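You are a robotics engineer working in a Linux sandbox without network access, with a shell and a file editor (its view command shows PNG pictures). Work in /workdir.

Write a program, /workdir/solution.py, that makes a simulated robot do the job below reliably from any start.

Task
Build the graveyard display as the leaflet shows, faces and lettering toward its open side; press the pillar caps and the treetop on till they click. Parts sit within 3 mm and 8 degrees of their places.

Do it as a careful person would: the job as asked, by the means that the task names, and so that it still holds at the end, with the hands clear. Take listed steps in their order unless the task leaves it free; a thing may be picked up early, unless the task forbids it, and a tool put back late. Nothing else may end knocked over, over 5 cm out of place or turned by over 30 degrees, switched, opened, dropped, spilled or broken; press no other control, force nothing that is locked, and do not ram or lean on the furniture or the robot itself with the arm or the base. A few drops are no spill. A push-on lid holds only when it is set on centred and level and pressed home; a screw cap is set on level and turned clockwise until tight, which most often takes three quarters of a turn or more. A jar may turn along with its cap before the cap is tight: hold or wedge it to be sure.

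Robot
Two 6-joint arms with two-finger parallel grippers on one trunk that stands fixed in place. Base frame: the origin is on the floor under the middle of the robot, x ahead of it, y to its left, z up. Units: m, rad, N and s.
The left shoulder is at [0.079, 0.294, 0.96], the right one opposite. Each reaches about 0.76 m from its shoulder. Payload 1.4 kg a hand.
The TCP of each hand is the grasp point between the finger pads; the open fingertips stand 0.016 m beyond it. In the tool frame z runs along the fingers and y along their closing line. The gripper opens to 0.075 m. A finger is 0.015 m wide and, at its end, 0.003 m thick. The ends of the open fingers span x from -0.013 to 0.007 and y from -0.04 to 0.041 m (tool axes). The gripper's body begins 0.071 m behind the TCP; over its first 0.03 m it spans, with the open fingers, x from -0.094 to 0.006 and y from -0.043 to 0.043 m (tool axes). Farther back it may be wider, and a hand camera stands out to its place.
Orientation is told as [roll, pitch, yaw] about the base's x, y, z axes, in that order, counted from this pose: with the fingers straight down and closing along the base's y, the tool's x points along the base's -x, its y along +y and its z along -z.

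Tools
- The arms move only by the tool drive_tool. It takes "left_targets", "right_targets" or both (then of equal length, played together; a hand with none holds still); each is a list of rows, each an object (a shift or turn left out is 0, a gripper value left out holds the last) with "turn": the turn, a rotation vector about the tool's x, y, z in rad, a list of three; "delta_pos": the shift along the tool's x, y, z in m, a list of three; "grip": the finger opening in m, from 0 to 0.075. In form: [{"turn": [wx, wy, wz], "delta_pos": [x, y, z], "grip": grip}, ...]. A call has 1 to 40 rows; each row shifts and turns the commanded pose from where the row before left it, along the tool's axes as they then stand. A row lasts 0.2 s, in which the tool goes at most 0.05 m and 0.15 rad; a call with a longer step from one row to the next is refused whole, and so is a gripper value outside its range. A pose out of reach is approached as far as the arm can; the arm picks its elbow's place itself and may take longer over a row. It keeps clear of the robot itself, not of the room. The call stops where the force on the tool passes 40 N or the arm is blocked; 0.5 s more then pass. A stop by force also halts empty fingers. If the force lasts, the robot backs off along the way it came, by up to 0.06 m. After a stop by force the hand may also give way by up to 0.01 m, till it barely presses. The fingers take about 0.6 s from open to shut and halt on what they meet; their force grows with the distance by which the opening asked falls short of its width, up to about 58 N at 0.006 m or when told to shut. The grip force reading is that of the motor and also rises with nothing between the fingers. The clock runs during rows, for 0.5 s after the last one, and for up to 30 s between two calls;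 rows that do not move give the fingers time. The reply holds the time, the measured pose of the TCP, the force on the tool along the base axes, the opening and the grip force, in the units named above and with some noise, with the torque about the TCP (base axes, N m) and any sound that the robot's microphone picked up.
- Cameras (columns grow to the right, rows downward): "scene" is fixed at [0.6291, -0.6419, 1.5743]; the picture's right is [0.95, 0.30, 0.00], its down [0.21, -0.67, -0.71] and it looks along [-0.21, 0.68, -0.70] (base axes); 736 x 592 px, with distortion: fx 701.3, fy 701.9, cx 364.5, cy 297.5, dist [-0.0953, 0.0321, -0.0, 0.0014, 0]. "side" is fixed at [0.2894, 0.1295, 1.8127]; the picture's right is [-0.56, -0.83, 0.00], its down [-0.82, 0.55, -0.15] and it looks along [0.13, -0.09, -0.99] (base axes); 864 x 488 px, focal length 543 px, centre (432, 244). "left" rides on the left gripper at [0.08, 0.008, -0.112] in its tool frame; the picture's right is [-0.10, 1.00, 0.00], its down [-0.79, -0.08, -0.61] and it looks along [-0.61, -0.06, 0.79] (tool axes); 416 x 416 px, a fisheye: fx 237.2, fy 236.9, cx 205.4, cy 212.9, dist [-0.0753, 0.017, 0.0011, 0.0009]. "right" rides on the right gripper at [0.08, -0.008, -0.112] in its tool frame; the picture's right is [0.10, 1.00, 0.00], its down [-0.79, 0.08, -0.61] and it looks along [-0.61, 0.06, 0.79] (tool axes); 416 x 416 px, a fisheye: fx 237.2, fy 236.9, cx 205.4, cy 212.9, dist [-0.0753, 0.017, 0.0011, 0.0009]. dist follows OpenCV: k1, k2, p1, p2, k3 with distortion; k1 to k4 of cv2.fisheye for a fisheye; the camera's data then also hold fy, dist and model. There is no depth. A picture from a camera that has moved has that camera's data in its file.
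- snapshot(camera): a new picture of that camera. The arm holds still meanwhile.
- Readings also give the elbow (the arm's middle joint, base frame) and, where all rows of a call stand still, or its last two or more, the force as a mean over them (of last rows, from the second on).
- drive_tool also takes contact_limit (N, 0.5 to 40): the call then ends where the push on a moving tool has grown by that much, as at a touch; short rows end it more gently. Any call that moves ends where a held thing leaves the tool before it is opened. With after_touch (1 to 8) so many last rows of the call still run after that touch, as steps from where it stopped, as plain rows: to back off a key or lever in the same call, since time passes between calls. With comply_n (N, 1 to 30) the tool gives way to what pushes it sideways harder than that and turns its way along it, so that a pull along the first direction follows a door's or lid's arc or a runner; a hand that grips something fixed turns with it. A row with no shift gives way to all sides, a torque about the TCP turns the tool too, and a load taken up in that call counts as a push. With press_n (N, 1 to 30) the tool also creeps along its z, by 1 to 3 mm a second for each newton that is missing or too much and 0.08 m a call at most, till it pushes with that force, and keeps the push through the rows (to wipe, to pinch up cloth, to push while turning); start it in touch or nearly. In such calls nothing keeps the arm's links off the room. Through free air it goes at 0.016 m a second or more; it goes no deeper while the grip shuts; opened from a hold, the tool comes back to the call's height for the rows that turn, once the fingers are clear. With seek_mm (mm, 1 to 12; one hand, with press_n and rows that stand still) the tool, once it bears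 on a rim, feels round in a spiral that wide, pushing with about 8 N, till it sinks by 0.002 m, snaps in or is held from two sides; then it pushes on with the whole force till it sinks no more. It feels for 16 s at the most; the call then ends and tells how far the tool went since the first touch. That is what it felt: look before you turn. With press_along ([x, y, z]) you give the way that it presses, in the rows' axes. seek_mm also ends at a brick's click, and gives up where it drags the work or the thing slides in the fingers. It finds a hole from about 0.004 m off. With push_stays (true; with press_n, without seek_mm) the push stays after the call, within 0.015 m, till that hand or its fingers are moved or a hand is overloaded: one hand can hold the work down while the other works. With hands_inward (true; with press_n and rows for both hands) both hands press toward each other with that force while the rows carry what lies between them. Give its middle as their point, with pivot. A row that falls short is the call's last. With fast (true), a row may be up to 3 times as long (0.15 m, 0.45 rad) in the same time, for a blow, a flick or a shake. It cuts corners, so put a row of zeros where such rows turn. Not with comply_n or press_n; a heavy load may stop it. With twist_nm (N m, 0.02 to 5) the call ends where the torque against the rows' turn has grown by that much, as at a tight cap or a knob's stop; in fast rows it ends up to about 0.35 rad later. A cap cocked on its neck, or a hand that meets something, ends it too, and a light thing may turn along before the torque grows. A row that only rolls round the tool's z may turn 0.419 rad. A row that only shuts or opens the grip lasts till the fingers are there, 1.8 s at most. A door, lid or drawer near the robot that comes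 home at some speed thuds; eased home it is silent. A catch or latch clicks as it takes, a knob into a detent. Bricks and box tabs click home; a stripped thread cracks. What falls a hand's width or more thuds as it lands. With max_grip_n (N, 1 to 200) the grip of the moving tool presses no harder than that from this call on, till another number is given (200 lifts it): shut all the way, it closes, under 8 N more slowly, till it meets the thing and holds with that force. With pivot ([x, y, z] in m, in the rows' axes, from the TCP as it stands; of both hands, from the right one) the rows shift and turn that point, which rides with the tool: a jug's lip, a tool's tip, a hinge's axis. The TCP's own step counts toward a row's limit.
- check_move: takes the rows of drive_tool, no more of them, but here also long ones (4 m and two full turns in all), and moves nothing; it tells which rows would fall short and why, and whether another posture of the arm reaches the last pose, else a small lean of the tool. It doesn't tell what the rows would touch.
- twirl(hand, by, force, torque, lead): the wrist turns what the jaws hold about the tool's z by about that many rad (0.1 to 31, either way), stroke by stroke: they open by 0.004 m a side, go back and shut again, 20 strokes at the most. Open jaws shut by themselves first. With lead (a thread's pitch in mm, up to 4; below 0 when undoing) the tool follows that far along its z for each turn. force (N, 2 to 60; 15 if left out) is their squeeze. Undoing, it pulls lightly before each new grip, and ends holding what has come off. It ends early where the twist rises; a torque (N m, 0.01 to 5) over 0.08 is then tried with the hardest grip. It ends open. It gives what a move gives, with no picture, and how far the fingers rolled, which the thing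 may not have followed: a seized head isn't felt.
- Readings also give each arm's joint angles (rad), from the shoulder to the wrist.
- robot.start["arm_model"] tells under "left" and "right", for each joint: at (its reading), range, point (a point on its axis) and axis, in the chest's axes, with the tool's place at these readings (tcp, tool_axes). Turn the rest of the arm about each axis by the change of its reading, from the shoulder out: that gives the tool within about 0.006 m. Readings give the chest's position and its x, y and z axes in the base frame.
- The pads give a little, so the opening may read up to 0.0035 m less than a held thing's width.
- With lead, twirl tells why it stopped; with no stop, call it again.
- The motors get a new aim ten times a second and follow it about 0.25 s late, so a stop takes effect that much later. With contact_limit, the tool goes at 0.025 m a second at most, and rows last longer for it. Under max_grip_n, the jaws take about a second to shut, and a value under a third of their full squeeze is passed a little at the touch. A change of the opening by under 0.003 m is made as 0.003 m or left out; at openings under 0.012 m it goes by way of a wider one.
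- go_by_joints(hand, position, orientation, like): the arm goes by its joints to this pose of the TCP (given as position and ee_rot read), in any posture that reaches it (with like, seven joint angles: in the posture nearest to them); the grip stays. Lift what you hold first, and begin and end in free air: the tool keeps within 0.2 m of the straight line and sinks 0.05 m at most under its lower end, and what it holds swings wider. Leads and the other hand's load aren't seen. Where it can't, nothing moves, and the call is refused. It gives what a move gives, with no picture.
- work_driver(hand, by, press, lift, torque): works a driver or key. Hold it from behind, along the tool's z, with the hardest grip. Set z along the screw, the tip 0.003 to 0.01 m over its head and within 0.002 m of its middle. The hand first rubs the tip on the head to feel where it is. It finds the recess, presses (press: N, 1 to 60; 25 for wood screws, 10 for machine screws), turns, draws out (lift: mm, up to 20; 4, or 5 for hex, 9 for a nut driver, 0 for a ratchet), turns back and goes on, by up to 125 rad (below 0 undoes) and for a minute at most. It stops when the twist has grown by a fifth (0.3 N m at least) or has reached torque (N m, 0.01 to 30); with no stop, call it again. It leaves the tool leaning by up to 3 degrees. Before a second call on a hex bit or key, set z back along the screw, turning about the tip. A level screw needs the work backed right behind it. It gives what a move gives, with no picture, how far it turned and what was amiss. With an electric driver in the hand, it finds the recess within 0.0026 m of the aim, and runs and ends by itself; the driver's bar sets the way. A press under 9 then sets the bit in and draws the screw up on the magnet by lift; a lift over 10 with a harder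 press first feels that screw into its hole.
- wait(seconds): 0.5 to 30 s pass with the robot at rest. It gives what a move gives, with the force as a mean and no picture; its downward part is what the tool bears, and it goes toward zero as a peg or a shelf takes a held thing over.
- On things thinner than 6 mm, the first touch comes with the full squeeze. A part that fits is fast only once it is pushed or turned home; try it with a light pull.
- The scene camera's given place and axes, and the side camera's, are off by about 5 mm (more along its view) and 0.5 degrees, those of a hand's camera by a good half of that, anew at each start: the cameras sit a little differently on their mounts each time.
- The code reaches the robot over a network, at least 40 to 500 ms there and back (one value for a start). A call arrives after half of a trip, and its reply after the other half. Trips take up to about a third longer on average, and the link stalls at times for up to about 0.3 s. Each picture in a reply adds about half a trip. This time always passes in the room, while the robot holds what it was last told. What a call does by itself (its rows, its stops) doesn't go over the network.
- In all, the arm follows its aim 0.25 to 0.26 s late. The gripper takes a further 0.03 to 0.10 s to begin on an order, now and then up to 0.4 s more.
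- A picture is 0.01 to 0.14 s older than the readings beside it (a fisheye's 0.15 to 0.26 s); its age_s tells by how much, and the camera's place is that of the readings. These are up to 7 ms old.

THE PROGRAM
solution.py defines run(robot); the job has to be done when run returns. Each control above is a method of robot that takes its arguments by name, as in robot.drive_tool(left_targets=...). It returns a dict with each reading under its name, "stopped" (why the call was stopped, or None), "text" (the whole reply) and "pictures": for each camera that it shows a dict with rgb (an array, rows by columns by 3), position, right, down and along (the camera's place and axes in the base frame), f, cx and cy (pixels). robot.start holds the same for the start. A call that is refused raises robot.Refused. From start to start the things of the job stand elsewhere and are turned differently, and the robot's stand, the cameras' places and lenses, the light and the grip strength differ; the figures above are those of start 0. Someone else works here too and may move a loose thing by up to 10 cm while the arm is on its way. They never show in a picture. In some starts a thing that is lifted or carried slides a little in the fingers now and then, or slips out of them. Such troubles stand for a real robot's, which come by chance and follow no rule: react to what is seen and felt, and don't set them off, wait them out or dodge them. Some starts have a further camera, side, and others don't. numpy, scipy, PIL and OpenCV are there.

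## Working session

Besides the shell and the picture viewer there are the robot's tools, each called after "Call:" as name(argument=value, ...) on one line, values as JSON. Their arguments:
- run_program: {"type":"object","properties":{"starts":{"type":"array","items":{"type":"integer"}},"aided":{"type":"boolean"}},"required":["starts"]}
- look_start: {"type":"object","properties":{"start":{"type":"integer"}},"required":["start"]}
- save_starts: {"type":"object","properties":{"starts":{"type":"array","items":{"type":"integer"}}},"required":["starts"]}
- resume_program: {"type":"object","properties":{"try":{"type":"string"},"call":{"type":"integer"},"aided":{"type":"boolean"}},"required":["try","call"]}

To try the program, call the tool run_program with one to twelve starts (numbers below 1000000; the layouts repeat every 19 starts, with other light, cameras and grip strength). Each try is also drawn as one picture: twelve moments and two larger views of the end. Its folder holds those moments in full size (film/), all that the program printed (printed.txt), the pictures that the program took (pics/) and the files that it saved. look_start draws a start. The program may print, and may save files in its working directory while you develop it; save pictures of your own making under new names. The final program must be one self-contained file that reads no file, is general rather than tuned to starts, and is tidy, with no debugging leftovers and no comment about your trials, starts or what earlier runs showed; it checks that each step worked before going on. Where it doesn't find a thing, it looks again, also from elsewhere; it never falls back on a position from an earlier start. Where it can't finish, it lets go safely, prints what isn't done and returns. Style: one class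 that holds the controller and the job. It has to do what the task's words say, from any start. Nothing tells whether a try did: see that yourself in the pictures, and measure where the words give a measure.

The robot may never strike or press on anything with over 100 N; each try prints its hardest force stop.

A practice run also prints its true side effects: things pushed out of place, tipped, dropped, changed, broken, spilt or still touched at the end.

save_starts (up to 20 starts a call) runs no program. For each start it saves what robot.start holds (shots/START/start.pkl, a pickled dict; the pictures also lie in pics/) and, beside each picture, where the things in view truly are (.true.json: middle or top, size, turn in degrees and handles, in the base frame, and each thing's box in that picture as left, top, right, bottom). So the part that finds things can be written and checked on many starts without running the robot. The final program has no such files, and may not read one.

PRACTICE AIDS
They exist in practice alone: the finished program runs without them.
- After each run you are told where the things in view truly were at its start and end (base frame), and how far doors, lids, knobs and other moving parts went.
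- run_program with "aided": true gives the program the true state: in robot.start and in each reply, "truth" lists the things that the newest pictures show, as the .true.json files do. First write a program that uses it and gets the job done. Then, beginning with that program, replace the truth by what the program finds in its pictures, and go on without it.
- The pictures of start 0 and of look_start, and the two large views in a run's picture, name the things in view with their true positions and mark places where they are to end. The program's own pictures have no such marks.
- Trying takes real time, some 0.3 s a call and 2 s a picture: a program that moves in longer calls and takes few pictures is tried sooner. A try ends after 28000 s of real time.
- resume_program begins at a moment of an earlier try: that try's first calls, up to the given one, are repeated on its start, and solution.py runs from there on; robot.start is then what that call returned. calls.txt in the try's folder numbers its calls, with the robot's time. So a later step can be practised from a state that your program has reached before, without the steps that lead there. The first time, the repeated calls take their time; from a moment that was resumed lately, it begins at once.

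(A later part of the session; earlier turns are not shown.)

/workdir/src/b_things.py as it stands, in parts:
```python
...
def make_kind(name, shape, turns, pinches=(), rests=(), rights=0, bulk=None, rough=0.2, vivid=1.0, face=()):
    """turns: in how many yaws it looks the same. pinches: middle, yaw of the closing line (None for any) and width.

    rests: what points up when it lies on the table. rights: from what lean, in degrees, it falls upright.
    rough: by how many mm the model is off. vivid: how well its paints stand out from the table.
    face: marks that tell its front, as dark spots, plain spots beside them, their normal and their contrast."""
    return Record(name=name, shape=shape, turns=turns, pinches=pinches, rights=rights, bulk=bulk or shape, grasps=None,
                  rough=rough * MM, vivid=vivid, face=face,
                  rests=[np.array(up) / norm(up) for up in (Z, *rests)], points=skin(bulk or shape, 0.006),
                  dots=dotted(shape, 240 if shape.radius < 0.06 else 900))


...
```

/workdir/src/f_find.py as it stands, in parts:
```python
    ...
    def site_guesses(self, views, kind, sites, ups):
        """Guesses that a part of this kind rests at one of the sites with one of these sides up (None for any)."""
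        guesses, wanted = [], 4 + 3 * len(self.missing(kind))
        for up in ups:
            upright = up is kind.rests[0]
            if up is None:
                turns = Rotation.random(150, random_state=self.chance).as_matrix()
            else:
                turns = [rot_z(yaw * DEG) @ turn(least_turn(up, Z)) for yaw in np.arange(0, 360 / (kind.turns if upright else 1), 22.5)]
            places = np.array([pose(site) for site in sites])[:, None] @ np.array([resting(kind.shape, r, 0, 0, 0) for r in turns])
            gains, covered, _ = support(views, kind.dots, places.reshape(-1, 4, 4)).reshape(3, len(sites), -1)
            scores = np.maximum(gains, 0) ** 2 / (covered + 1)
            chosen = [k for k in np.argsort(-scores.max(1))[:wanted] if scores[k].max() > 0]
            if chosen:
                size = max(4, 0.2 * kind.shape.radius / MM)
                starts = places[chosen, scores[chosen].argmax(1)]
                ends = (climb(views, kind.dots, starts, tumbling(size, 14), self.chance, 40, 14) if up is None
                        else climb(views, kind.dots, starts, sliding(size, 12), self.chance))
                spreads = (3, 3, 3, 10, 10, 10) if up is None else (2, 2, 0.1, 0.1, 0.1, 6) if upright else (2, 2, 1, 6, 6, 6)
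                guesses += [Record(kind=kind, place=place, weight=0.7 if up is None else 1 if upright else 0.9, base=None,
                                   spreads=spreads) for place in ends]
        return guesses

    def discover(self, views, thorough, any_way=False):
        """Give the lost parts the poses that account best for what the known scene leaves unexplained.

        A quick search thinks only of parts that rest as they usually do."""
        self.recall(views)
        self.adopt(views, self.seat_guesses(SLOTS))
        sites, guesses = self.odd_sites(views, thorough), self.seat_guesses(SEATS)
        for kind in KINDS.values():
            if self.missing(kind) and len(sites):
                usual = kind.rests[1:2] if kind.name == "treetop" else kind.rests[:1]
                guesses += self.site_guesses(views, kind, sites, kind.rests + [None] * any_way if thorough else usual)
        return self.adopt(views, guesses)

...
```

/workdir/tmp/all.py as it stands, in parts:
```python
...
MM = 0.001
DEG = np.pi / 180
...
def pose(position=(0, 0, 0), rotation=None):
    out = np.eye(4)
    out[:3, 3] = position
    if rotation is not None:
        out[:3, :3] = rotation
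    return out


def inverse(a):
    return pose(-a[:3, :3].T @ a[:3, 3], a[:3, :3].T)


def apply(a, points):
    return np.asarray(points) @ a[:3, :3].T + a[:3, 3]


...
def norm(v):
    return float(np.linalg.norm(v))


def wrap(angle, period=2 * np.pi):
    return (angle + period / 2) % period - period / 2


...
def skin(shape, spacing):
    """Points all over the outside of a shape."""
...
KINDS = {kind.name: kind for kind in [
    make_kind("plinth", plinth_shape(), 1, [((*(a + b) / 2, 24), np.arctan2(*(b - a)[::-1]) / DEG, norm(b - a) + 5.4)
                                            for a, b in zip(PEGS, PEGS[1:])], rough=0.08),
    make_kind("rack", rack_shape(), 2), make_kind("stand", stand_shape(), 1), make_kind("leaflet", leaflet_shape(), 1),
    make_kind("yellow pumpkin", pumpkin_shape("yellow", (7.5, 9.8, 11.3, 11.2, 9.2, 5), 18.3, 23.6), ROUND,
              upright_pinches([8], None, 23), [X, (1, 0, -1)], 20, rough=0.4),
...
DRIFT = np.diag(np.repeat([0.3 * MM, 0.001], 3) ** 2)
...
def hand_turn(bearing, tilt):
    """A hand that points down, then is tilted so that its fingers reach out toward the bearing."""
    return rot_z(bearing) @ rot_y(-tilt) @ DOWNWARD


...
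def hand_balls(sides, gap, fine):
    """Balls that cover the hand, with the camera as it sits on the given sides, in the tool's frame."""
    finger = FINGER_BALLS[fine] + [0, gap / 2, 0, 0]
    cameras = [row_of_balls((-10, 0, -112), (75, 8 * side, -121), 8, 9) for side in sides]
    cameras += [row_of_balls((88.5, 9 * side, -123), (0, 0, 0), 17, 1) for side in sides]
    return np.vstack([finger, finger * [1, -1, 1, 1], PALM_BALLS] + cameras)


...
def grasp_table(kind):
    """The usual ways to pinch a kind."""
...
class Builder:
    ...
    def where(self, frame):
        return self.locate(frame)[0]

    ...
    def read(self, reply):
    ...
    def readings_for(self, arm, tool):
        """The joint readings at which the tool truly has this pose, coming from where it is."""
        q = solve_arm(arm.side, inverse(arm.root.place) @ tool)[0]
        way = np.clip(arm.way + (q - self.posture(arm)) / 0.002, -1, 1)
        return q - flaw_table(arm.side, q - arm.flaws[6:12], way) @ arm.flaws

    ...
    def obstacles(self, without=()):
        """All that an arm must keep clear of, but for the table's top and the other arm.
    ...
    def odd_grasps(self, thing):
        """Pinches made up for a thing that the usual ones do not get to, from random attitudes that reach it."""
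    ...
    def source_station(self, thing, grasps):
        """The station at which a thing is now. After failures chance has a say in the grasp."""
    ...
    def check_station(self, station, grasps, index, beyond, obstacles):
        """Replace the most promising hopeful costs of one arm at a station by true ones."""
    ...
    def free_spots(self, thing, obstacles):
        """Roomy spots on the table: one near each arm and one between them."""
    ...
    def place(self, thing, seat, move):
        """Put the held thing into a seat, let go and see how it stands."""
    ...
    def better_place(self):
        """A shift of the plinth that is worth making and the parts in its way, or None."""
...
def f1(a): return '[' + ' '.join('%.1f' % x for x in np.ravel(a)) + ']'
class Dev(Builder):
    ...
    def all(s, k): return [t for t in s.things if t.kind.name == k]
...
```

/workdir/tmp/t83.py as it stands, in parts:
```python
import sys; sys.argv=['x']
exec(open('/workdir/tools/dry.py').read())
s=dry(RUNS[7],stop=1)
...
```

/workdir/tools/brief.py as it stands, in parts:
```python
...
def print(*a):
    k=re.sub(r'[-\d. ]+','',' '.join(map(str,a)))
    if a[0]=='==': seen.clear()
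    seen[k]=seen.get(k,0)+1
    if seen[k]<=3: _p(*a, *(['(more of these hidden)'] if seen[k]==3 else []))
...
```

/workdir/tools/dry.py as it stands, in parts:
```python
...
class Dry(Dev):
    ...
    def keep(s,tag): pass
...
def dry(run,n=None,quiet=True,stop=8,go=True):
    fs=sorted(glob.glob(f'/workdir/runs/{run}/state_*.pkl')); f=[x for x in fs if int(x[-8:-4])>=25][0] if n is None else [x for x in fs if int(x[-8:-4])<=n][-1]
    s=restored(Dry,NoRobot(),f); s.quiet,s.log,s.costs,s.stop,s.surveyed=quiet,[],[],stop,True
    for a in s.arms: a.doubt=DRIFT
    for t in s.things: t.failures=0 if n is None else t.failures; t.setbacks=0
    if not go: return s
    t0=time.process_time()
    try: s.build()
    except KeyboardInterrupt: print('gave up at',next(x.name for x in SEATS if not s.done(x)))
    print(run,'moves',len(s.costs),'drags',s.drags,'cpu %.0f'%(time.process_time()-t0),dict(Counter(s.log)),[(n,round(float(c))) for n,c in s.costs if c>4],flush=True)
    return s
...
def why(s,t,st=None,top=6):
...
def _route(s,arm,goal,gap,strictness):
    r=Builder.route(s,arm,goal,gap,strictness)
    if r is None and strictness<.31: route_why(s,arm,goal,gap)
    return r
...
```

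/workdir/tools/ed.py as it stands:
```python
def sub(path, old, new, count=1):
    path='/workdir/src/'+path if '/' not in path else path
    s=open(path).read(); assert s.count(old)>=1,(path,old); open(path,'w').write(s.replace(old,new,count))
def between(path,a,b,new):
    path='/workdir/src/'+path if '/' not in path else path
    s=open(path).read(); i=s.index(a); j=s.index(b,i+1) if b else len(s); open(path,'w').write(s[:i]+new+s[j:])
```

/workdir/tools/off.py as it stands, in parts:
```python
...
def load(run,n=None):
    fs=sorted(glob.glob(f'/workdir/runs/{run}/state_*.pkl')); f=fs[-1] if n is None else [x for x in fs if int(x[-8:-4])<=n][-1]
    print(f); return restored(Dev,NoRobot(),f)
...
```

```bash
cd /workdir; cat > tmp/t89.py <<'E'
exec(open('/workdir/tools/off.py').read())
s=load('fixed2')
for t in s.parts:
    if t.kind.name in('cap','treetop'): print(t.kind.name,f1(s.where(t)[:3,3]*1e3),f1(s.where(t)[2,:3]))
s=load('037_start2',36)
for t in s.parts:
    if t.kind.name in('cap','treetop'): print(t.kind.name,t.lost,f1(s.where(t)[:3,3]*1e3),f1(s.where(t)[2,:3]))
E
python tmp/t89.py; cat src/c_vision2.py
```

```text
/workdir/runs/fixed2/state_0036.pkl
cap [313.3 -44.8 740.0] [0.0 0.0 1.0]
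cap [397.5 330.4 740.0] [0.0 0.0 1.0]
cap [270.6 340.6 740.0] [0.0 0.0 1.0]
cap [529.1 426.0 753.3] [0.9 0.0 -0.4]
treetop [568.5 -133.7 748.3] [-0.1 -1.0 0.1]
/workdir/runs/037_start2/state_0036.pkl
cap False [313.8 -45.2 740.0] [0.0 0.0 1.0]
cap False [398.6 330.3 740.0] [0.0 0.0 1.0]
cap False [271.8 340.7 740.0] [0.0 0.0 1.0]
cap False [537.7 423.0 740.0] [0.0 0.0 1.0]
treetop False [568.4 -133.0 748.3] [-0.1 -1.0 0.1]
# ---------------------------------------------------------------- telling things by their paint and outline

HUE_SPREADS = (np.hypot(0.018, 0.23 * np.linalg.norm(PAINT_TONES[:, 1:], axis=1))
               + 0.09 * np.maximum(-PAINT_TONES[:, 0] - 0.7, 0))
MARKS = np.array([paint in ("text", "groove", "ink", "writing", "iron", "bark") for paint in PAINTS], np.float32)
PLAIN = np.array([paint in ("table", "wood", "label") for paint in PAINTS], np.float32)


def tones_of(image):
    logs = np.log(blurred(image, 0.9) + 4)
    return np.stack([np.log(blurred(image @ LUMA, 0.6) + 4), logs[..., 0] - logs[..., 1], logs[..., 2] - logs[..., 1]], -1)


def table_tone(image, usable):
    """The tone of the table's top: the bluest of the large bright patches in a view of it."""
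    tones = tones_of(image)[usable]
    tones = tones[tones[:, 0] > np.percentile(tones[:, 0], 35)]
    tone = tones[np.argsort(tones[:, 2] - tones[:, 1])[int(0.93 * len(tones))]]
    for _ in range(5):
        tone = np.median(tones[np.linalg.norm(tones[:, 1:] - tone[1:], axis=1) < 0.04], 0)
    return tone


def paint_colours(table):
    """The colours of all paints in a camera that gives the table this tone."""
    tones = PAINT_TONES + table
    colours = np.exp(np.c_[tones[:, 1], np.zeros(len(tones)), tones[:, 2]])
    return colours * (np.exp(tones[:, 0]) / (colours @ LUMA))[:, None] - 4


def traits_of(image, table):
    """For each pixel: its tone less that of the table nearby, how much it looks like part of a thin dark mark,
    and how far an edge may have smeared its hue."""
    tones = tones_of(image) - table
    light = np.ascontiguousarray(tones[..., 0])
    dip = np.clip((cv2.morphologyEx(light, cv2.MORPH_BLACKHAT, np.ones((9, 9))) - 0.1) / 0.25, 0, 1)
    edge = blurred(cv2.morphologyEx(light, cv2.MORPH_GRADIENT, np.ones((3, 3))), 1.0)
    bare = ((np.hypot(tones[..., 1], tones[..., 2]) < 0.03) & (edge < 0.15) & (light > -1)).astype(np.float32)
    tones[..., 0] -= smoothed(light * bare, 14) / (smoothed(bare, 14) + 0.02)
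    return np.dstack([tones, dip, 0.2 * np.maximum(edge - 0.08, 0)]).reshape(-1, 5).astype(np.float16)


def likeness(traits, paints, rise=1.0):
    """How well pixels agree with paints on faces that look upward by rise: from 0 to 1."""
    traits = traits.astype(np.float32)
    off = traits[..., :3] - PAINT_TONES[paints]
    light = off[..., 0] - 0.27 * (rise - 1)
    distance = ((light * np.where(light > 0, 4.5, 2.4 + 4 * PLAIN[paints])) ** 2
                + (off[..., 1] ** 2 + off[..., 2] ** 2) / (HUE_SPREADS[paints] ** 2 + traits[..., 4] ** 2))
    alike = 1 / (1 + (distance / 6) ** 2)
    return alike + traits[..., 3] * (MARKS[paints] * (1 - alike) - PLAIN[paints] * alike)


def expect(view, bodies, afresh=True):
    """Note in a view how near the bodies are at each pixel, and how well they or the table account for it."""
    if afresh:
        view.explained = np.maximum(view.bare, np.float32(0.75))
        view.nearness = np.where(view.usable, np.float32(0), np.float32(1e3)).ravel()
    nearness, faces = (layer.ravel() for layer in draw(view.lens, bodies, (0, 0, view.lens.width, view.lens.height), False))
    pixels = np.flatnonzero(nearness > view.nearness)
    paints = np.concatenate([body.shape.paints for body in bodies])[faces[pixels] - 1]
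    rises = np.concatenate([body.shape.normals @ (view.pose @ body.place)[2, :3] for body in bodies])[faces[pixels] - 1]
    known = np.flatnonzero((paints > 0) & (paints < CLUTTER))
    fitting = np.where(paints >= CLUTTER, np.float32(0.75), np.float32(0))
    fitting[known] = likeness(view.traits[pixels[known]], paints[known], rises[known])
    view.explained[pixels] = np.maximum(fitting, view.bare[pixels])
    view.nearness[pixels] = nearness[pixels]


def glimpse(view, points):
    """The pixel numbers of points (x, y and z tables in the camera's frame), their distances, and which are in sight."""
    columns, rows = project(view.lens, *points)
    distances = np.sqrt(points[0] ** 2 + points[1] ** 2 + points[2] ** 2)
    inside = (columns > 0) & (columns < view.lens.width - 1) & (rows > 0) & (rows < view.lens.height - 1)
    pixels = np.where(inside, (rows + 0.5).astype(np.int32) * view.lens.width + (columns + 0.5).astype(np.int32), 0)
    return pixels, distances, inside & ((distances - 5 * MM) * view.nearness[pixels] < 1)


def support(views, dots, places):
    """For each pose of a shape: how many pixels it accounts for better than the known scene does, less those
    that it accounts for worse; how many it covers; and how many of these have its paint."""
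    if len(places) * len(dots.paints) > 2e5:
        return np.hstack([support(views, dots, half) for half in np.array_split(places, 2)])
    totals = np.zeros((3, len(places)))
    rises = places[:, 2, :3].astype(np.float32) @ (dots.normals / np.linalg.norm(dots.normals, axis=0))
    for view in views:
        seen = np.moveaxis((inverse(view.pose) @ places)[:, :3], 1, 0).astype(np.float32)
        points = seen[..., :3] @ dots.points + seen[..., 3:]
        facing = -np.sum(points * (seen[..., :3] @ dots.normals), 0)
        owners, numbers = np.nonzero(facing > 0)
        pixels, distances, clear = glimpse(view, points[:, owners, numbers])
        owners, numbers, pixels = owners[clear], numbers[clear], pixels[clear]
        areas = facing[owners, numbers] * view.lens.fx ** 2 / distances[clear] ** 3
        alike = likeness(view.traits[pixels], dots.paints[numbers], rises[owners, numbers])
        alike = np.where(dots.paints[numbers] >= CLUTTER, 0.75 * (1 - view.bare[pixels]), alike)
        explained = view.explained[pixels]
        for total, share in zip(totals, (alike - explained - 0.3 * (1 - alike) * (1 - explained), 1, alike)):
            total += np.bincount(owners, areas * share, len(places))
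    return totals


def climb(views, dots, places, spread, chance, tries=14, rounds=8):
    """Move each pose to where the views support it best, by shrinking random steps about the shape's middle.

    The first steps are random mixtures of the rows of spread."""
    for scale in np.geomspace(1, 0.15, rounds):
        steps = scale * chance.normal(size=(len(places), tries, len(spread))) @ spread
        steps[:, 0] = 0
        turns = Rotation.from_rotvec(steps[..., 3:].reshape(-1, 3)).as_matrix().reshape(len(places), tries, 3, 3)
        trials = np.repeat(places[:, None], tries, 1)
        trials[..., :3, :3] = turns @ trials[..., :3, :3]
        trials[..., :3, 3] += steps[..., :3] + (places[:, None, :3, :3] - trials[..., :3, :3]) @ dots.middle
        gains = support(views, dots, trials.reshape(-1, 4, 4))[0].reshape(len(places), tries)
        places = trials[np.arange(len(places)), gains.argmax(1)]
    return places


def sliding(shift, spin):
    """Steps on a level floor, of so many mm and degrees."""
    return tumbling(shift, spin)[[0, 1, 5]]


def tumbling(shift, spin):
    """Steps in all directions, of so many mm and degrees."""
    return np.diag(np.repeat([shift, spin], 3) * UNITS)


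def best_of(views, dots, places, count):
    """The poses that the views support best."""
    return places[np.argsort(-support(views, dots, places)[0])[:count]]


def best_turned(views, kind, place, chance):
    """The best supported of the poses that a part can take on the same spot by turning on its floor."""
    views = sorted(views, key=lambda view: -support([view], kind.dots, place[None])[1, 0])[:7]
    spins = np.arange(0, 360 / (kind.turns if lean_of(place) < 10 * DEG else 1), 30) * DEG
    places = np.array([turned_about(place, apply(place, kind.shape.middle), Z * spin) for spin in spins])
    places = best_of(views, kind.dots, climb(views, kind.dots, places, sliding(3, 10), chance, 12, 5), 3)
    return best_of(views, kind.dots, climb(views, kind.dots, places, sliding(1.5, 7), chance, 20), 1)[0]


GROUND_RISE = 5 * MM
GROUND_COLUMNS = len(np.arange(-0.122, 0.56, 0.003))
HEIGHT_CELLS = 200
SIGHT_STEPS = np.array([20, 30, 42, 56, 75, 100, 130, 170, 220]) * MM
SIDES = np.array([rot_z(yaw * DEG) @ rot_y(-40 * DEG) @ X for yaw in range(0, 360, 45)])
JITTERS = np.array([pose((x, y, 0)) for x, y in product((-1.8 * MM, 0, 1.8 * MM), repeat=2)])


def height_cells(points):
    cells = np.clip(((points[..., :2] + (0, 0.7)) / 0.007).astype(int), 0, HEIGHT_CELLS - 1)
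    return cells[..., 0], cells[..., 1]


FACE_SPINS = np.array([pose(rotation=rot_z(spin)) for spin in np.arange(0, 360, 5) * DEG])


def face_evidence(view, kind, places):
    """For each pose of a thing: how much the view speaks for the marks of its face being where that pose has them."""
    evidence = np.zeros(len(places))
    seen = np.moveaxis((inverse(view.pose) @ places)[:, :3], 1, 0)
    for marks, plain, normal, contrast in kind.face:
        points = seen[..., :3] @ (np.r_[marks, plain].T * MM) + seen[..., 3:]
        pixels, distances, clear = glimpse(view, points)
        light = view.traits[pixels, 0].astype(float)
        darker = np.median(light[:, len(marks):], 1) - light[:, :len(marks)].mean(1)
        facing = -np.sum(points[..., 0] * (seen[..., :3] @ normal), 0) / distances[:, 0]
        weight = clear.all(1) * np.clip(2 * facing - 0.4, 0, 1) * np.minimum(0.22 / distances[:, 0], 1) ** 2
        evidence += weight * np.clip(darker / contrast - 0.5, -0.5, 1) / len(kind.face)
    return evidence
```

```bash
cd /workdir; PYTHONPATH=tools python - <<'E'
from ed import *
f='src/f_find.py'
sub(f,'''                usual = kind.rests[1:2] if kind.name == "treetop" else kind.rests[:1]
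                guesses += self.site_guesses(views, kind, sites, kind.rests + [None] * any_way if thorough else usual)
''','''                guesses += self.site_guesses(views, kind, sites, kind.rests + [None] * any_way if thorough else [kind.usual])
''')
sub(f,'''weight=0.7 if up is None else 1 if upright else 0.9, base=None,''','''weight=0.7 if up is None else 1 if up is kind.usual else 0.8, base=None,''')
f='src/b_things.py'
sub(f,'''    return Record(name=name, shape=shape, turns=turns, pinches=pinches, rights=rights, bulk=bulk or shape, grasps=None,
                  rough=rough * MM, vivid=vivid, face=face,
                  rests=[np.array(up) / norm(up) for up in (Z, *rests)], points=skin(bulk or shape, 0.006),
''','''    rests = [np.array(up) / norm(up) for up in (Z, *rests)]
    return Record(name=name, shape=shape, turns=turns, pinches=pinches, rights=rights, bulk=bulk or shape, grasps=None,
                  rough=rough * MM, vivid=vivid, face=face, rests=rests, usual=rests[name == "treetop"],
                  points=skin(bulk or shape, 0.006),
''')
s=open('/workdir/tools/dry.py').read()
import re
s=re.sub(r"RUNS=\{.*\n","RUNS={k:f'fixed{k}' for k in range(19)}\n",s)
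open('/workdir/tools/dry.py','w').write(s)
E
python tmp/t88.py 2 | tail -1; (python tools/dry.py 0 3 4 6 8 10 11 > tmp/o1.txt 2>&1 &); python tools/dry.py 12 14 15 16 17 18 > tmp/o2.txt 2>&1; sleep 45; cat tmp/o1.txt tmp/o2.txt | cut -c1-420
```

```text
2 cpu 3 9 ['headstone err 2 up0.0', 'cap on fence panel up-0.4'] 2nd [('head', 0.59), ('doll', 0.75), ('pill', 0.55), ('cap', 0.53)]
    left start [434.2 104.4 894.2] tilt 16 [0.37 0.53 1.52 0.85 1.46 0.66]  gap 36 own 30 [('other', -78)]
    left goal [395.6 80.0 804.1] tilt 6 [ 0.61  0.73  1.56  0.78  1.52 -0.5 ]  gap 36 own 30 [('other', -93)]
    left start [434.2 104.4 894.2] tilt 16 [0.37 0.53 1.52 0.85 1.46 0.66]  gap 36 own 30 [('other', -77)]
    left goal [395.6 80.0 804.1] tilt 6 [ 0.61  0.73  1.56  0.78  1.52 -0.5 ]  gap 36 own 30 [('other', -97)]
    left start [398.5 76.8 804.7] tilt 6 [ 0.61  0.74  1.53  0.79  1.52 -0.49] held gap 17 own 30 [('other', -93)]
    left goal [448.6 245.9 789.3] tilt 6 [ 0.17  0.73  1.62  0.71  1.54 -0.41] held gap 17 own 30 [('other', 8)]
    left start [378.4 42.3 819.2] tilt 10 [0.66 0.68 1.57 0.75 1.65 0.54]  gap 42 own 30 [('other', -103)]
    left goal [405.9 214.8 803.5] tilt 0 [ 0.33  0.62  1.76  0.78  1.57 -0.86]  gap 42 own 30 [('pillar', 12), ('other', -52)]
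    left start [406.4 213.3 803.7] tilt 10 [ 0.42  0.68  1.7   0.86  1.72 -1.03] held gap 23 own 30 [('other', -81)]
    left goal [390.0 60.8 811.4] tilt 10 [ 0.8   0.74  1.55  0.89  1.73 -1.36] held gap 23 own 30 [('other', -114)]
    left start [406.6 213.7 880.4] tilt 10 [ 0.41  0.56  1.57  1.11  1.72 -1.03] held gap 23 own 30 [('other', -81)]
    left goal [390.0 60.8 811.4] tilt 10 [ 0.8   0.74  1.55  0.89  1.73 -1.36] held gap 23 own 30 [('other', -114)]
    left start [376.5 49.3 816.2] tilt 20 [ 0.91  0.69  1.69  0.79  1.91 -1.51]  gap 32 own 30 [('other', -139)]
    left goal [280.0 450.0 980.0] tilt 15 [-0.59 -0.06  1.88  1.12  1.44 -0.58]  gap 32 own 30 []
    left start [369.7 43.0 850.4] tilt 20 [ 0.93  0.63  1.63  0.91  1.91 -1.49]  gap 32 own 30 [('other', -131)]
    left goal [280.0 450.0 980.0] tilt 15 [-0.59 -0.06  1.88  1.12  1.44 -0.58]  gap 32 own 30 []
    left start [369.7 43.0 850.4] tilt 20 [ 0.93  0.63  1.63  0.91  1.91 -1.49]  gap 32 own 30 [('other', -131)]
    left goal [280.0 450.0 980.0] tilt 15 [-0.59 -0.06  1.88  1.12  1.44 -0.58]  gap 32 own 30 []
gave up at orange pumpkin
fixed0 moves 12 drags 1 cpu 21 {'no clear route:treetop': 3, 'no clear route:yellow pumpkin': 3, 'no clear route:orange pumpkin': 3} []
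The graveyard display is built.
fixed3 moves 23 drags 0 cpu 43 {} [('mound', 6), ('back right cap', 5), ('treetop', 7)]
    left start [390.4 -122.3 892.4] tilt 29 [0.98 0.97 0.78 1.02 1.91 0.38]  gap 67 own 30 [('other', -101)]
    left goal [468.7 181.0 818.6] tilt 10 [0.28 0.74 1.47 0.77 1.58 0.14]  gap 67 own 30 []
    left start [390.4 -122.3 892.4] tilt 29 [0.98 0.97 0.78 1.02 1.91 0.38]  gap 67 own 30 [('other', -101)]
    left goal [468.7 181.0 818.6] tilt 10 [0.28 0.74 1.47 0.77 1.58 0.14]  gap 67 own 30 []
    left start [390.4 -122.3 892.4] tilt 29 [0.98 0.97 0.78 1.02 1.91 0.38]  gap 67 own 30 [('other', -101)]
    left goal [468.7 181.0 818.6] tilt 10 [0.28 0.74 1.47 0.77 1.58 0.14]  gap 67 own 30 []
    left start [390.4 -122.3 892.4] tilt 29 [0.98 0.97 0.78 1.02 1.91 0.38]  gap 42 own 30 [('other', -101)]
    left goal [345.0 -5.2 803.5] tilt 0 [0.72 0.75 1.53 0.87 1.55 1.4 ]  gap 42 own 30 [('other', -76)]
    left start [390.4 -122.3 892.4] tilt 29 [0.98 0.97 0.78 1.02 1.91 0.38]  gap 75 own 30 [('other', -101)]
    left goal [487.7 132.5 818.6] tilt 10 [0.35 0.87 1.24 0.97 1.72 1.13]  gap 75 own 30 [('other', 12)]
    left start [390.4 -122.3 892.4] tilt 29 [0.98 0.97 0.78 1.02 1.91 0.38]  gap 42 own 30 [('other', -101)]
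    left goal [338.3 -10.6 802.7] tilt 10 [ 1.01  0.76  1.55  0.86  1.72 -1.45]  gap 42 own 30 [('beam', 11), ('other', -113)]
    left start [390.4 -122.3 892.4] tilt 29 [0.98 0.97 0.78 1.02 1.91 0.38]  gap 67 own 30 [('other', -101)]
    left goal [478.3 179.6 819.5] tilt 0 [0.27 0.96 1.09 1.11 1.56 0.13]  gap 67 own 30 []
    left start [390.4 -122.3 892.4] tilt 29 [0.98 0.97 0.78 1.02 1.91 0.38]  gap 42 own 30 [('other', -101)]
    left goal [345.0 -5.2 803.5] tilt 0 [0.72 0.75 1.53 0.87 1.55 1.4 ]  gap 42 own 30 [('other', -76)]
    left start [390.4 -122.3 892.4] tilt 29 [0.98 0.97 0.78 1.02 1.91 0.38]  gap 67 own 30 [('other', -101)]
    left goal [478.3 179.6 819.5] tilt 0 [0.27 0.96 1.09 1.11 1.56 0.13]  gap 67 own 30 []
gave up at yellow pumpkin
fixed4 moves 3 drags 0 cpu 19 {'no clear route:plinth': 6, 'no clear route:yellow pumpkin': 3} []
The graveyard display is built.
fixed6 moves 25 drags 1 cpu 34 {'no way to move the headstone:headstone': 1} [('mound', 7), ('headstone', 9), ('ghost', 8), ('front right pillar', 4), ('treetop', 9), ('treetop', 5)]
The graveyard display is built.
fixed8 moves 24 drags 1 cpu 31 {'no way to move the treetop:treetop': 1} [('treetop', 34), ('treetop', 5)]
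The graveyard display is built.
fixed10 moves 23 drags 1 cpu 26 {} [('right fence', 5), ('treetop', 6)]
The graveyard display is built.
fixed11 moves 25 drags 1 cpu 26 {} [('mound', 7), ('doll', 4), ('treetop', 11), ('treetop', 9)]
    left start [484.0 -50.7 855.0] tilt 27 [0.7  0.87 1.13 0.78 1.86 1.4 ]  gap 42 own 30 [('other', -35)]
    left goal [531.8 49.0 798.8] tilt 30 [0.5  0.88 1.34 0.41 1.64 0.13]  gap 42 own 30 [('other', -36)]
    left start [484.0 -50.7 855.0] tilt 27 [0.7  0.87 1.13 0.78 1.86 1.4 ]  gap 42 own 30 [('other', -35)]
    left goal [531.8 49.0 798.8] tilt 30 [0.5  0.88 1.34 0.41 1.64 0.13]  gap 42 own 30 [('other', -36)]
    left start [484.0 -50.7 855.0] tilt 27 [0.7  0.87 1.13 0.78 1.86 1.4 ]  gap 42 own 30 [('other', -35)]
    left goal [531.8 49.0 798.8] tilt 30 [0.5  0.88 1.34 0.41 1.64 0.13]  gap 42 own 30 [('other', -36)]
    left start [484.0 -50.7 855.0] tilt 27 [0.7  0.87 1.13 0.78 1.86 1.4 ]  gap 32 own 30 [('other', -35)]
    left goal [540.7 45.7 800.0] tilt 20 [0.49 1.11 0.87 0.83 1.62 0.13]  gap 32 own 30 [('other', -72)]
    left start [484.0 -50.7 855.0] tilt 27 [0.7  0.87 1.13 0.78 1.86 1.4 ]  gap 38 own 30 [('other', -35)]
    left goal [539.3 40.8 803.1] tilt 20 [0.51 1.13 0.81 0.89 1.71 0.39]  gap 38 own 30 [('other', -78)]
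    left start [484.0 -50.7 855.0] tilt 27 [0.7  0.87 1.13 0.78 1.86 1.4 ]  gap 32 own 30 [('other', -35)]
    left goal [540.7 45.7 800.0] tilt 20 [0.49 1.11 0.87 0.83 1.62 0.13]  gap 32 own 30 [('other', -72)]
    left start [484.0 -50.7 855.0] tilt 27 [0.7  0.87 1.13 0.78 1.86 1.4 ]  gap 38 own 30 [('other', -35)]
    left goal [539.3 40.8 803.1] tilt 20 [0.51 1.13 0.81 0.89 1.71 0.39]  gap 38 own 30 [('other', -78)]
    left start [484.0 -50.7 855.0] tilt 27 [0.7  0.87 1.13 0.78 1.86 1.4 ]  gap 38 own 30 [('other', -35)]
    left goal [539.3 40.8 803.1] tilt 20 [0.51 1.13 0.81 0.89 1.71 0.39]  gap 38 own 30 [('other', -78)]
    left start [484.0 -50.7 855.0] tilt 27 [0.7  0.87 1.13 0.78 1.86 1.4 ]  gap 32 own 30 [('other', -35)]
    left goal [540.7 45.7 800.0] tilt 20 [0.49 1.11 0.87 0.83 1.62 0.13]  gap 32 own 30 [('other', -72)]
gave up at yellow pumpkin
fixed12 moves 9 drags 0 cpu 16 {'no clear route:yellow pumpkin': 9} [('yellow pumpkin', 5), ('yellow pumpkin', 5)]
    left start [539.6 -17.9 836.0] tilt 28 [ 0.55  1.02  0.93  0.87  1.2  -1.63]  gap 37 own 30 [('other', -60)]
    left goal [467.0 93.0 811.9] tilt 10 [0.46 0.87 1.28 0.85 1.63 0.4 ]  gap 37 own 30 [('pillar', 10), ('other', -96)]
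    left start [477.3 93.8 813.2] tilt 0 [ 0.54  0.99  1.05  1.11  1.56 -1.08] held gap 18 own 30 [('other', -67)]
    left goal [449.3 269.9 797.9] tilt 0 [ 0.19  0.67  1.7   0.78  1.57 -1.38] held gap 18 own 30 [('other', -61)]
The graveyard display is built.
fixed14 moves 27 drags 1 cpu 42 {'no clear route:pillar': 2} [('yellow pumpkin', 4), ('mound', 6), ('right fence', 5), ('back right cap', 6), ('front right cap', 7), ('treetop', 18), ('treetop', 7)]
    right start [454.3 158.7 859.6] tilt 52 [1.   1.04 0.93 0.52 2.23 0.48]  gap 49 own 30 [('other', -95)]
    right goal [457.0 -28.6 806.5] tilt 0 [0.51 0.98 1.08 1.09 1.57 1.47]  gap 49 own 30 [('other', -133)]
    right start [454.3 158.7 859.6] tilt 52 [1.   1.04 0.93 0.52 2.23 0.48]  gap 37 own 30 [('other', -95)]
    right goal [461.0 36.4 809.4] tilt 20 [0.71 1.   1.02 0.83 1.76 0.56]  gap 37 own 30 [('pillar', 10), ('other', -98)]
    right start [454.3 158.7 859.6] tilt 52 [1.   1.04 0.93 0.52 2.23 0.48]  gap 49 own 30 [('other', -95)]
    right goal [457.0 -28.6 806.5] tilt 0 [0.51 0.98 1.08 1.09 1.57 1.47]  gap 49 own 30 [('other', -133)]
    right start [454.3 158.7 859.6] tilt 52 [1.   1.04 0.93 0.52 2.23 0.48]  gap 37 own 30 [('other', -95)]
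    right goal [461.0 36.4 822.4] tilt 20 [0.71 0.99 0.99 0.88 1.76 0.56]  gap 37 own 30 [('pillar', 12), ('other', -94)]
    right start [454.3 158.7 859.6] tilt 52 [1.   1.04 0.93 0.52 2.23 0.48]  gap 37 own 30 [('other', -95)]
    right goal [461.0 36.4 822.4] tilt 20 [0.71 0.99 0.99 0.88 1.76 0.56]  gap 37 own 30 [('pillar', 12), ('other', -94)]
    right start [476.0 38.0 824.6] tilt 30 [0.73 0.89 1.21 0.61 1.85 0.54] held gap 18 own 30 [('other', -103)]
    right goal [478.3 -213.2 809.4] tilt 30 [0.22 0.5  1.96 0.18 1.68 0.2 ] held gap 18 own 30 [('other', -39)]
    right start [476.0 37.9 880.2] tilt 30 [0.73 0.84 1.07 0.8  1.85 0.54] held gap 18 own 30 [('other', -106)]
    right goal [478.3 -213.2 809.4] tilt 30 [0.22 0.5  1.96 0.18 1.68 0.2 ] held gap 18 own 30 [('other', -39)]
    right start [476.0 37.9 880.2] tilt 30 [0.73 0.84 1.07 0.8  1.85 0.54] held gap 18 own 30 [('other', -106)]
    right goal [478.3 -213.2 809.4] tilt 30 [0.22 0.5  1.96 0.18 1.68 0.2 ] held gap 18 own 30 [('other', -39)]
    right start [476.0 37.9 880.2] tilt 30 [0.73 0.84 1.07 0.8  1.85 0.54] held gap 18 own 30 [('other', -106)]
    right goal [478.3 -213.2 809.4] tilt 30 [0.22 0.5  1.96 0.18 1.68 0.2 ] held gap 18 own 30 [('other', -39)]
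gave up at yellow pumpkin
fixed15 moves 9 drags 0 cpu 20 {'no clear route:orange pumpkin': 2, 'no clear route:pillar': 7} []
The graveyard display is built.
fixed16 moves 24 drags 1 cpu 25 {} [('front right cap', 7), ('treetop', 5)]
The graveyard display is built.
fixed17 moves 26 drags 1 cpu 34 {} [('ghost', 5), ('front right cap', 7), ('treetop', 12), ('treetop', 9), ('treetop', 4)]
    left start [331.6 -123.4 803.8] tilt 0 [ 1.09  1.14  0.79  1.21  1.56 -1.4 ] held gap 23 own 30 [('beam', 14), ('other', -109)]
    left goal [386.3 78.8 811.5] tilt 0 [0.49 0.68 1.63 0.84 1.56 1.25] held gap 23 own 30 []
The graveyard display is built.
fixed18 moves 24 drags 1 cpu 45 {'no clear route:yellow pumpkin': 1} [('treetop', 12), ('treetop', 8)]
```

```bash
cd /workdir; PYTHONPATH=tools python - <<'E'
from ed import *
sub('tools/dry.py','''    for a in s.arms: a.doubt=DRIFT
''','''    for a in s.arms:
        a.doubt=DRIFT
        if 'fixed' in run: a.angles=a.command=s.readings_for(a,pose((0.28,0.45*a.side,0.98),hand_turn(0,15*DEG))); a.parked=True
''')
sub('tools/dry.py','''    if r is None and strictness<.31: route_why''','''    if r is None and strictness<.31 and len(s.log)<2: route_why''')
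E
(python tools/dry.py 0 4 2 18  > tmp/o1.txt 2>&1 &); python tools/dry.py 12 14 15 7 > tmp/o2.txt 2>&1; sleep 15; cat tmp/o1.txt tmp/o2.txt | cut -c1-420
```

```text
The graveyard display is built.
fixed0 moves 22 drags 1 cpu 22 {} [('headstone', 5), ('doll', 5), ('treetop', 5)]
gave up at treetop
fixed4 moves 19 drags 1 cpu 130 {'no way to move the treetop:treetop': 9} [('mound', 5)]
    right start [505.8 -253.8 837.8] tilt 0 [0.02 0.88 1.14 1.14 1.57 1.03] held gap 10 own 30 [('furn', 5)]
    right goal [337.9 -75.7 822.4] tilt 0 [ 0.8   0.51  1.83  0.81  1.56 -1.3 ] held gap 10 own 30 []
The graveyard display is built.
fixed12 moves 24 drags 0 cpu 39 {'no clear route:headstone': 1} [('mound', 4), ('front right cap', 6), ('treetop', 10), ('treetop', 5)]
The graveyard display is built.
fixed14 moves 24 drags 1 cpu 29 {'no way to move the treetop:treetop': 1} [('yellow pumpkin', 4), ('mound', 6), ('right fence', 5), ('back right cap', 6), ('front right cap', 7), ('treetop', 8)]
The graveyard display is built.
fixed15 moves 23 drags 1 cpu 18 {} [('yellow pumpkin', 7), ('right fence', 4), ('front left cap', 9), ('front right cap', 5), ('treetop', 6)]
gave up at treetop
fixed7 moves 24 drags 1 cpu 58 {'no way to move the treetop:treetop': 9} [('cross', 6), ('trunk', 15), ('left fence', 4), ('right fence', 5), ('back right cap', 5)]
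```

```bash
cd /workdir; cat tmp/o1.txt | tail -4 | cut -c1-300; cat > tmp/t90.py <<'E'
import sys; A=sys.argv[1:]; sys.argv=['x']
exec(open('/workdir/tools/dry.py').read())
for k in range(19):
    s=dry(f'fixed{k}',go=False); t=s.all('treetop')[0]; T=s.where(t); hub=apply(T,(0,0,.006)); axis=T[:3,2]
    r=[hub[:2]-a.root.place[:2,3] for a in s.arms]; i=int(np.argmin([norm(x) for x in r]))
    g=grasp_table(t.kind); st=s.source_station(t,g)
    print(k,f1(hub*1e3),'axis yaw %.0f'%(np.arctan2(axis[1],axis[0])/DEG),s.arms[i].name,'dist %.3f'%norm(r[i]),'rel yaw %.0f'%(wrap(np.arctan2(axis[1],axis[0])-np.arctan2(r[i][1],r[i][0]))/DEG),'hopeful',np.isfinite(st.costs).sum((1,2)),'best %.1f'%st.costs.min(),'bench',f1(apply(inverse(s.where(s.rack)),hub)[:2]*1e3))
    if k in (4,7): why(s,t)
E
python tmp/t90.py
```

```text
The graveyard display is built.
fixed0 moves 22 drags 1 cpu 22 {} [('headstone', 5), ('doll', 5), ('treetop', 5)]
gave up at treetop
fixed4 moves 19 drags 1 cpu 130 {'no way to move the treetop:treetop': 9} [('mound', 5)]
0 [398.7 74.8 748.9] axis yaw -64 left dist 0.408 rel yaw -30 hopeful [33 32] best 0.3 bench [181.5 -199.4]
1 [409.2 -249.7 748.9] axis yaw -5 right dist 0.352 rel yaw -13 hopeful [ 8 33] best 0.2 bench [448.6 -89.6]
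2 [566.1 -139.1 748.9] axis yaw -115 right dist 0.532 rel yaw -133 hopeful [10 12] best 0.4 bench [454.5 66.7]
3 [320.7 104.0 748.9] axis yaw 107 left dist 0.325 rel yaw 144 hopeful [43 29] best 0.2 bench [153.1 -164.6]
4 [631.2 -119.2 748.9] axis yaw 44 right dist 0.599 rel yaw 27 hopeful [ 0 17] best 0.6 bench [469.3 84.6]
treetop [626.9 -123.3 748.3] up [-0.1 -1.0 0.1] yaw -42 hopeful [ 0 17]
   right tilt 36 bear 45 z6 strain 0.5 0.6 tab 3.3 [('furn', 2, 1)]
   right tilt 39 bear -3 z6 strain 0.4 0.5 tab -15.0 [('furn', -17, 2)]
   right tilt 33 bear -18 z6 strain 1.8 3.6 tab -13.0 [('furn', -17, 0)]
   right tilt 46 bear 8 z6 strain 0.3 0.3 tab -16.5 [('furn', -17, 4)]
   right tilt 46 bear 45 z6 strain 0.4 0.4 tab 2.3 [('furn', -19, 0)]
   right tilt 48 bear 29 z6 strain 0.3 0.3 tab -8.3 [('furn', -20, 1)]
5 [403.1 -123.7 748.9] axis yaw -107 right dist 0.388 rel yaw -134 hopeful [28 36] best 0.2 bench [338.1 -193.8]
6 [399.7 99.1 748.9] axis yaw 41 left dist 0.397 rel yaw 71 hopeful [67 26] best 0.2 bench [205.6 -205.5]
7 [715.8 -216.4 748.9] axis yaw 41 right dist 0.661 rel yaw 34 hopeful [0 7] best 3.7 bench [413.1 -94.5]
treetop [711.3 -220.3 748.3] up [-0.1 -1.0 0.1] yaw -46 hopeful [0 7]
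   right tilt 48 bear 26 z6 strain 0.6 0.6 tab -8.3 []
   right tilt 46 bear 4 z6 strain 0.6 0.6 tab -16.5 []
   right tilt 53 bear 13 z6 strain 0.4 0.4 tab -17.3 []
   right tilt 38 bear 20 z6 strain 18.1 inf tab -7.4 []
8 [633.0 -94.5 748.9] axis yaw -80 right dist 0.609 rel yaw -100 hopeful [ 3 13] best 6.5 bench [389.6 44.5]
9 [483.2 -117.7 748.9] axis yaw 124 right dist 0.464 rel yaw 100 hopeful [ 7 46] best 0.3 bench [320.5 -164.1]
10 [449.6 -200.4 748.9] axis yaw -123 right dist 0.398 rel yaw -137 hopeful [16 35] best 0.2 bench [445.8 -183.2]
11 [490.3 -81.0 748.9] axis yaw -28 right dist 0.483 rel yaw -55 hopeful [21 43] best 0.3 bench [337.3 -102.6]
12 [551.4 -96.1 748.9] axis yaw -125 right dist 0.530 rel yaw -147 hopeful [17 14] best 0.4 bench [397.6 68.5]
13 [513.0 -233.2 748.9] axis yaw 13 right dist 0.457 rel yaw 4 hopeful [ 1 31] best 0.3 bench [491.2 67.0]
14 [519.2 -131.9 748.9] axis yaw -55 right dist 0.488 rel yaw -75 hopeful [13 53] best 0.4 bench [391.1 -137.1]
15 [570.5 -303.9 748.9] axis yaw -128 right dist 0.511 rel yaw -128 hopeful [ 0 17] best 0.4 bench [472.0 -78.0]
16 [373.0 -83.9 748.9] axis yaw 125 right dist 0.379 rel yaw 90 hopeful [18 64] best 0.3 bench [334.7 -173.2]
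17 [503.8 -121.7 748.9] axis yaw -40 right dist 0.479 rel yaw -62 hopeful [16 52] best 0.3 bench [436.3 -88.5]
18 [328.4 -200.6 748.9] axis yaw 33 right dist 0.287 rel yaw 12 hopeful [25 33] best 0.2 bench [456.4 -216.0]
```

```bash
cd /workdir; cat tmp/o1.txt | tail -4 | cut -c1-300; cat > tmp/t91.py <<'E'
import sys; A=sys.argv[1:]; sys.argv=['x']
exec(open('/workdir/tools/dry.py').read())
k=int(A[0])
s=dry(f'fixed{k}',stop=0); d=f'/workdir/runs/end{k}'; os.makedirs(d,exist_ok=True); os.chdir(d); s.robot.n=500; s.__dict__.pop('costs'); Dev.keep(s,''); __import__('shutil').copy(f'/workdir/runs/fixed{k}/lenses.pkl','.')
print(resource.getrusage(0).ru_maxrss//1000)
E
(python tmp/t91.py 4 > tmp/o1.txt 2>&1 &); python tmp/t91.py 7; sleep 5; cat tmp/o1.txt; ps aux | grep dry.py | head -3
```

```text
gave up at treetop
fixed4 moves 19 drags 1 cpu 130 {'no way to move the treetop:treetop': 9} [('mound', 5)]
The graveyard display is built.
fixed2 moves 25 drags 0 cpu 50 {} [('headstone', 18), ('headstone', 7), ('back right cap', 13), ('front right cap', 11), ('front right cap', 7), ('treetop', 9), ('treetop', 5)]
gave up at treetop
fixed7 moves 24 drags 1 cpu 45 {'no way to move the treetop:treetop': 1} [('cross', 6), ('trunk', 15), ('left fence', 4), ('right fence', 5), ('back right cap', 5)]
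726
gave up at treetop
fixed4 moves 19 drags 1 cpu 24 {'no way to move the treetop:treetop': 1} [('mound', 5)]
724
The graveyard display is built.
fixed18 moves 22 drags 1 cpu 33 {} [('treetop', 9)]
agent    10397  0.0  0.0   4320  2652 ?        S    04:25   0:00 grep dry.py
```

```bash
cd /workdir; cat > tmp/t92.py <<'E'
import sys; A=sys.argv[1:]; sys.argv=['x']
exec(open('/workdir/tools/dry.py').read())
m=lambda: resource.getrusage(0).ru_maxrss//1000
print('start',m()); s=dry('fixed4',go=False); print('loaded',m()); s.better_place(); print('better',m())
for k in KINDS.values():
    if k.pinches: t0=time.process_time(); g=grasp_table(k); print(k.name,g.tools.shape[:2],m(),'%.1f'%(time.process_time()-t0),end='; ')
print(len(hand_balls((-1,1),.02,True)))
for k in (4,7):
    s=dry(f'end{k}',go=False); t=s.all('treetop')[0]; s.busy=t; t.failures=2; why(s,t,top=3)
    g=s.odd_grasps(t); print('odd',len(g.costs),m()); st=s.source_station(t,g); obs=s.obstacles([t])
    print(np.isfinite(st.costs).sum((1,2)))
    for _ in range(10): s.check_station(st,g,1,np.zeros(len(g.costs)),obs)
    print('checked finite',(np.isfinite(st.costs[1])&st.checked[1]).sum(),np.sort(st.costs[1][st.checked[1]])[:5])
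    print('spots',s.free_spots(t,obs))
    g=grasp_table(t.kind); st=s.source_station(t,g)
    for _ in range(3): s.check_station(st,g,1,np.zeros(len(g.costs)),obs)
    print('usual checked',np.sort(st.costs[1][st.checked[1]])[:5])
E
python tmp/t92.py
```

```text
start 105
loaded 140
better 155
plinth (104, 1) 155 0.1; yellow pumpkin (108, 24) 155 0.0; orange pumpkin (108, 24) 155 0.0; mound (432, 2) 155 0.0; cross (700, 2) 155 0.1; headstone (1296, 1) 156 0.1; doll (1010, 1) 364 0.4; ghost (5112, 1) 723 1.1; trunk (324, 24) 723 0.0; pillar (324, 4) 723 0.0; fence (362, 22) 723 0.2; cap (108, 24) 723 0.0; treetop (1053, 1) 723 0.8; 599
treetop [626.9 -123.3 748.3] up [-0.1 -1.0 0.1] yaw -42 hopeful [ 0 17]
   right tilt 36 bear 45 z6 strain 0.5 0.6 tab 3.3 []
   right tilt 33 bear -18 z6 strain 1.8 3.6 tab -13.0 []
   right tilt 46 bear 45 z6 strain 0.4 0.4 tab 2.3 [('furn', -14, 0)]
odd 979 723
[  2 428]
checked finite 35 [1.39 2.19 2.33 2.35 2.63]
spots [array([0.35, 0.21]), array([ 0.42, -0.09]), array([0.38, 0.  ])]
usual checked [2.14  inf  inf  inf  inf]
treetop [711.3 -220.3 748.3] up [-0.1 -1.0 0.1] yaw -46 hopeful [0 7]
   right tilt 48 bear 26 z6 strain 0.6 0.6 tab -8.3 []
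   right tilt 46 bear 4 z6 strain 0.6 0.6 tab -16.5 []
   right tilt 53 bear 13 z6 strain 0.4 0.4 tab -17.3 []
odd 600 723
[  0 194]
checked finite 55 [2.84 3.01 3.03 3.06 3.45]
spots [array([0.35, 0.11]), array([ 0.58, -0.24]), array([ 0.37, -0.  ])]
usual checked [inf inf inf inf inf]
```

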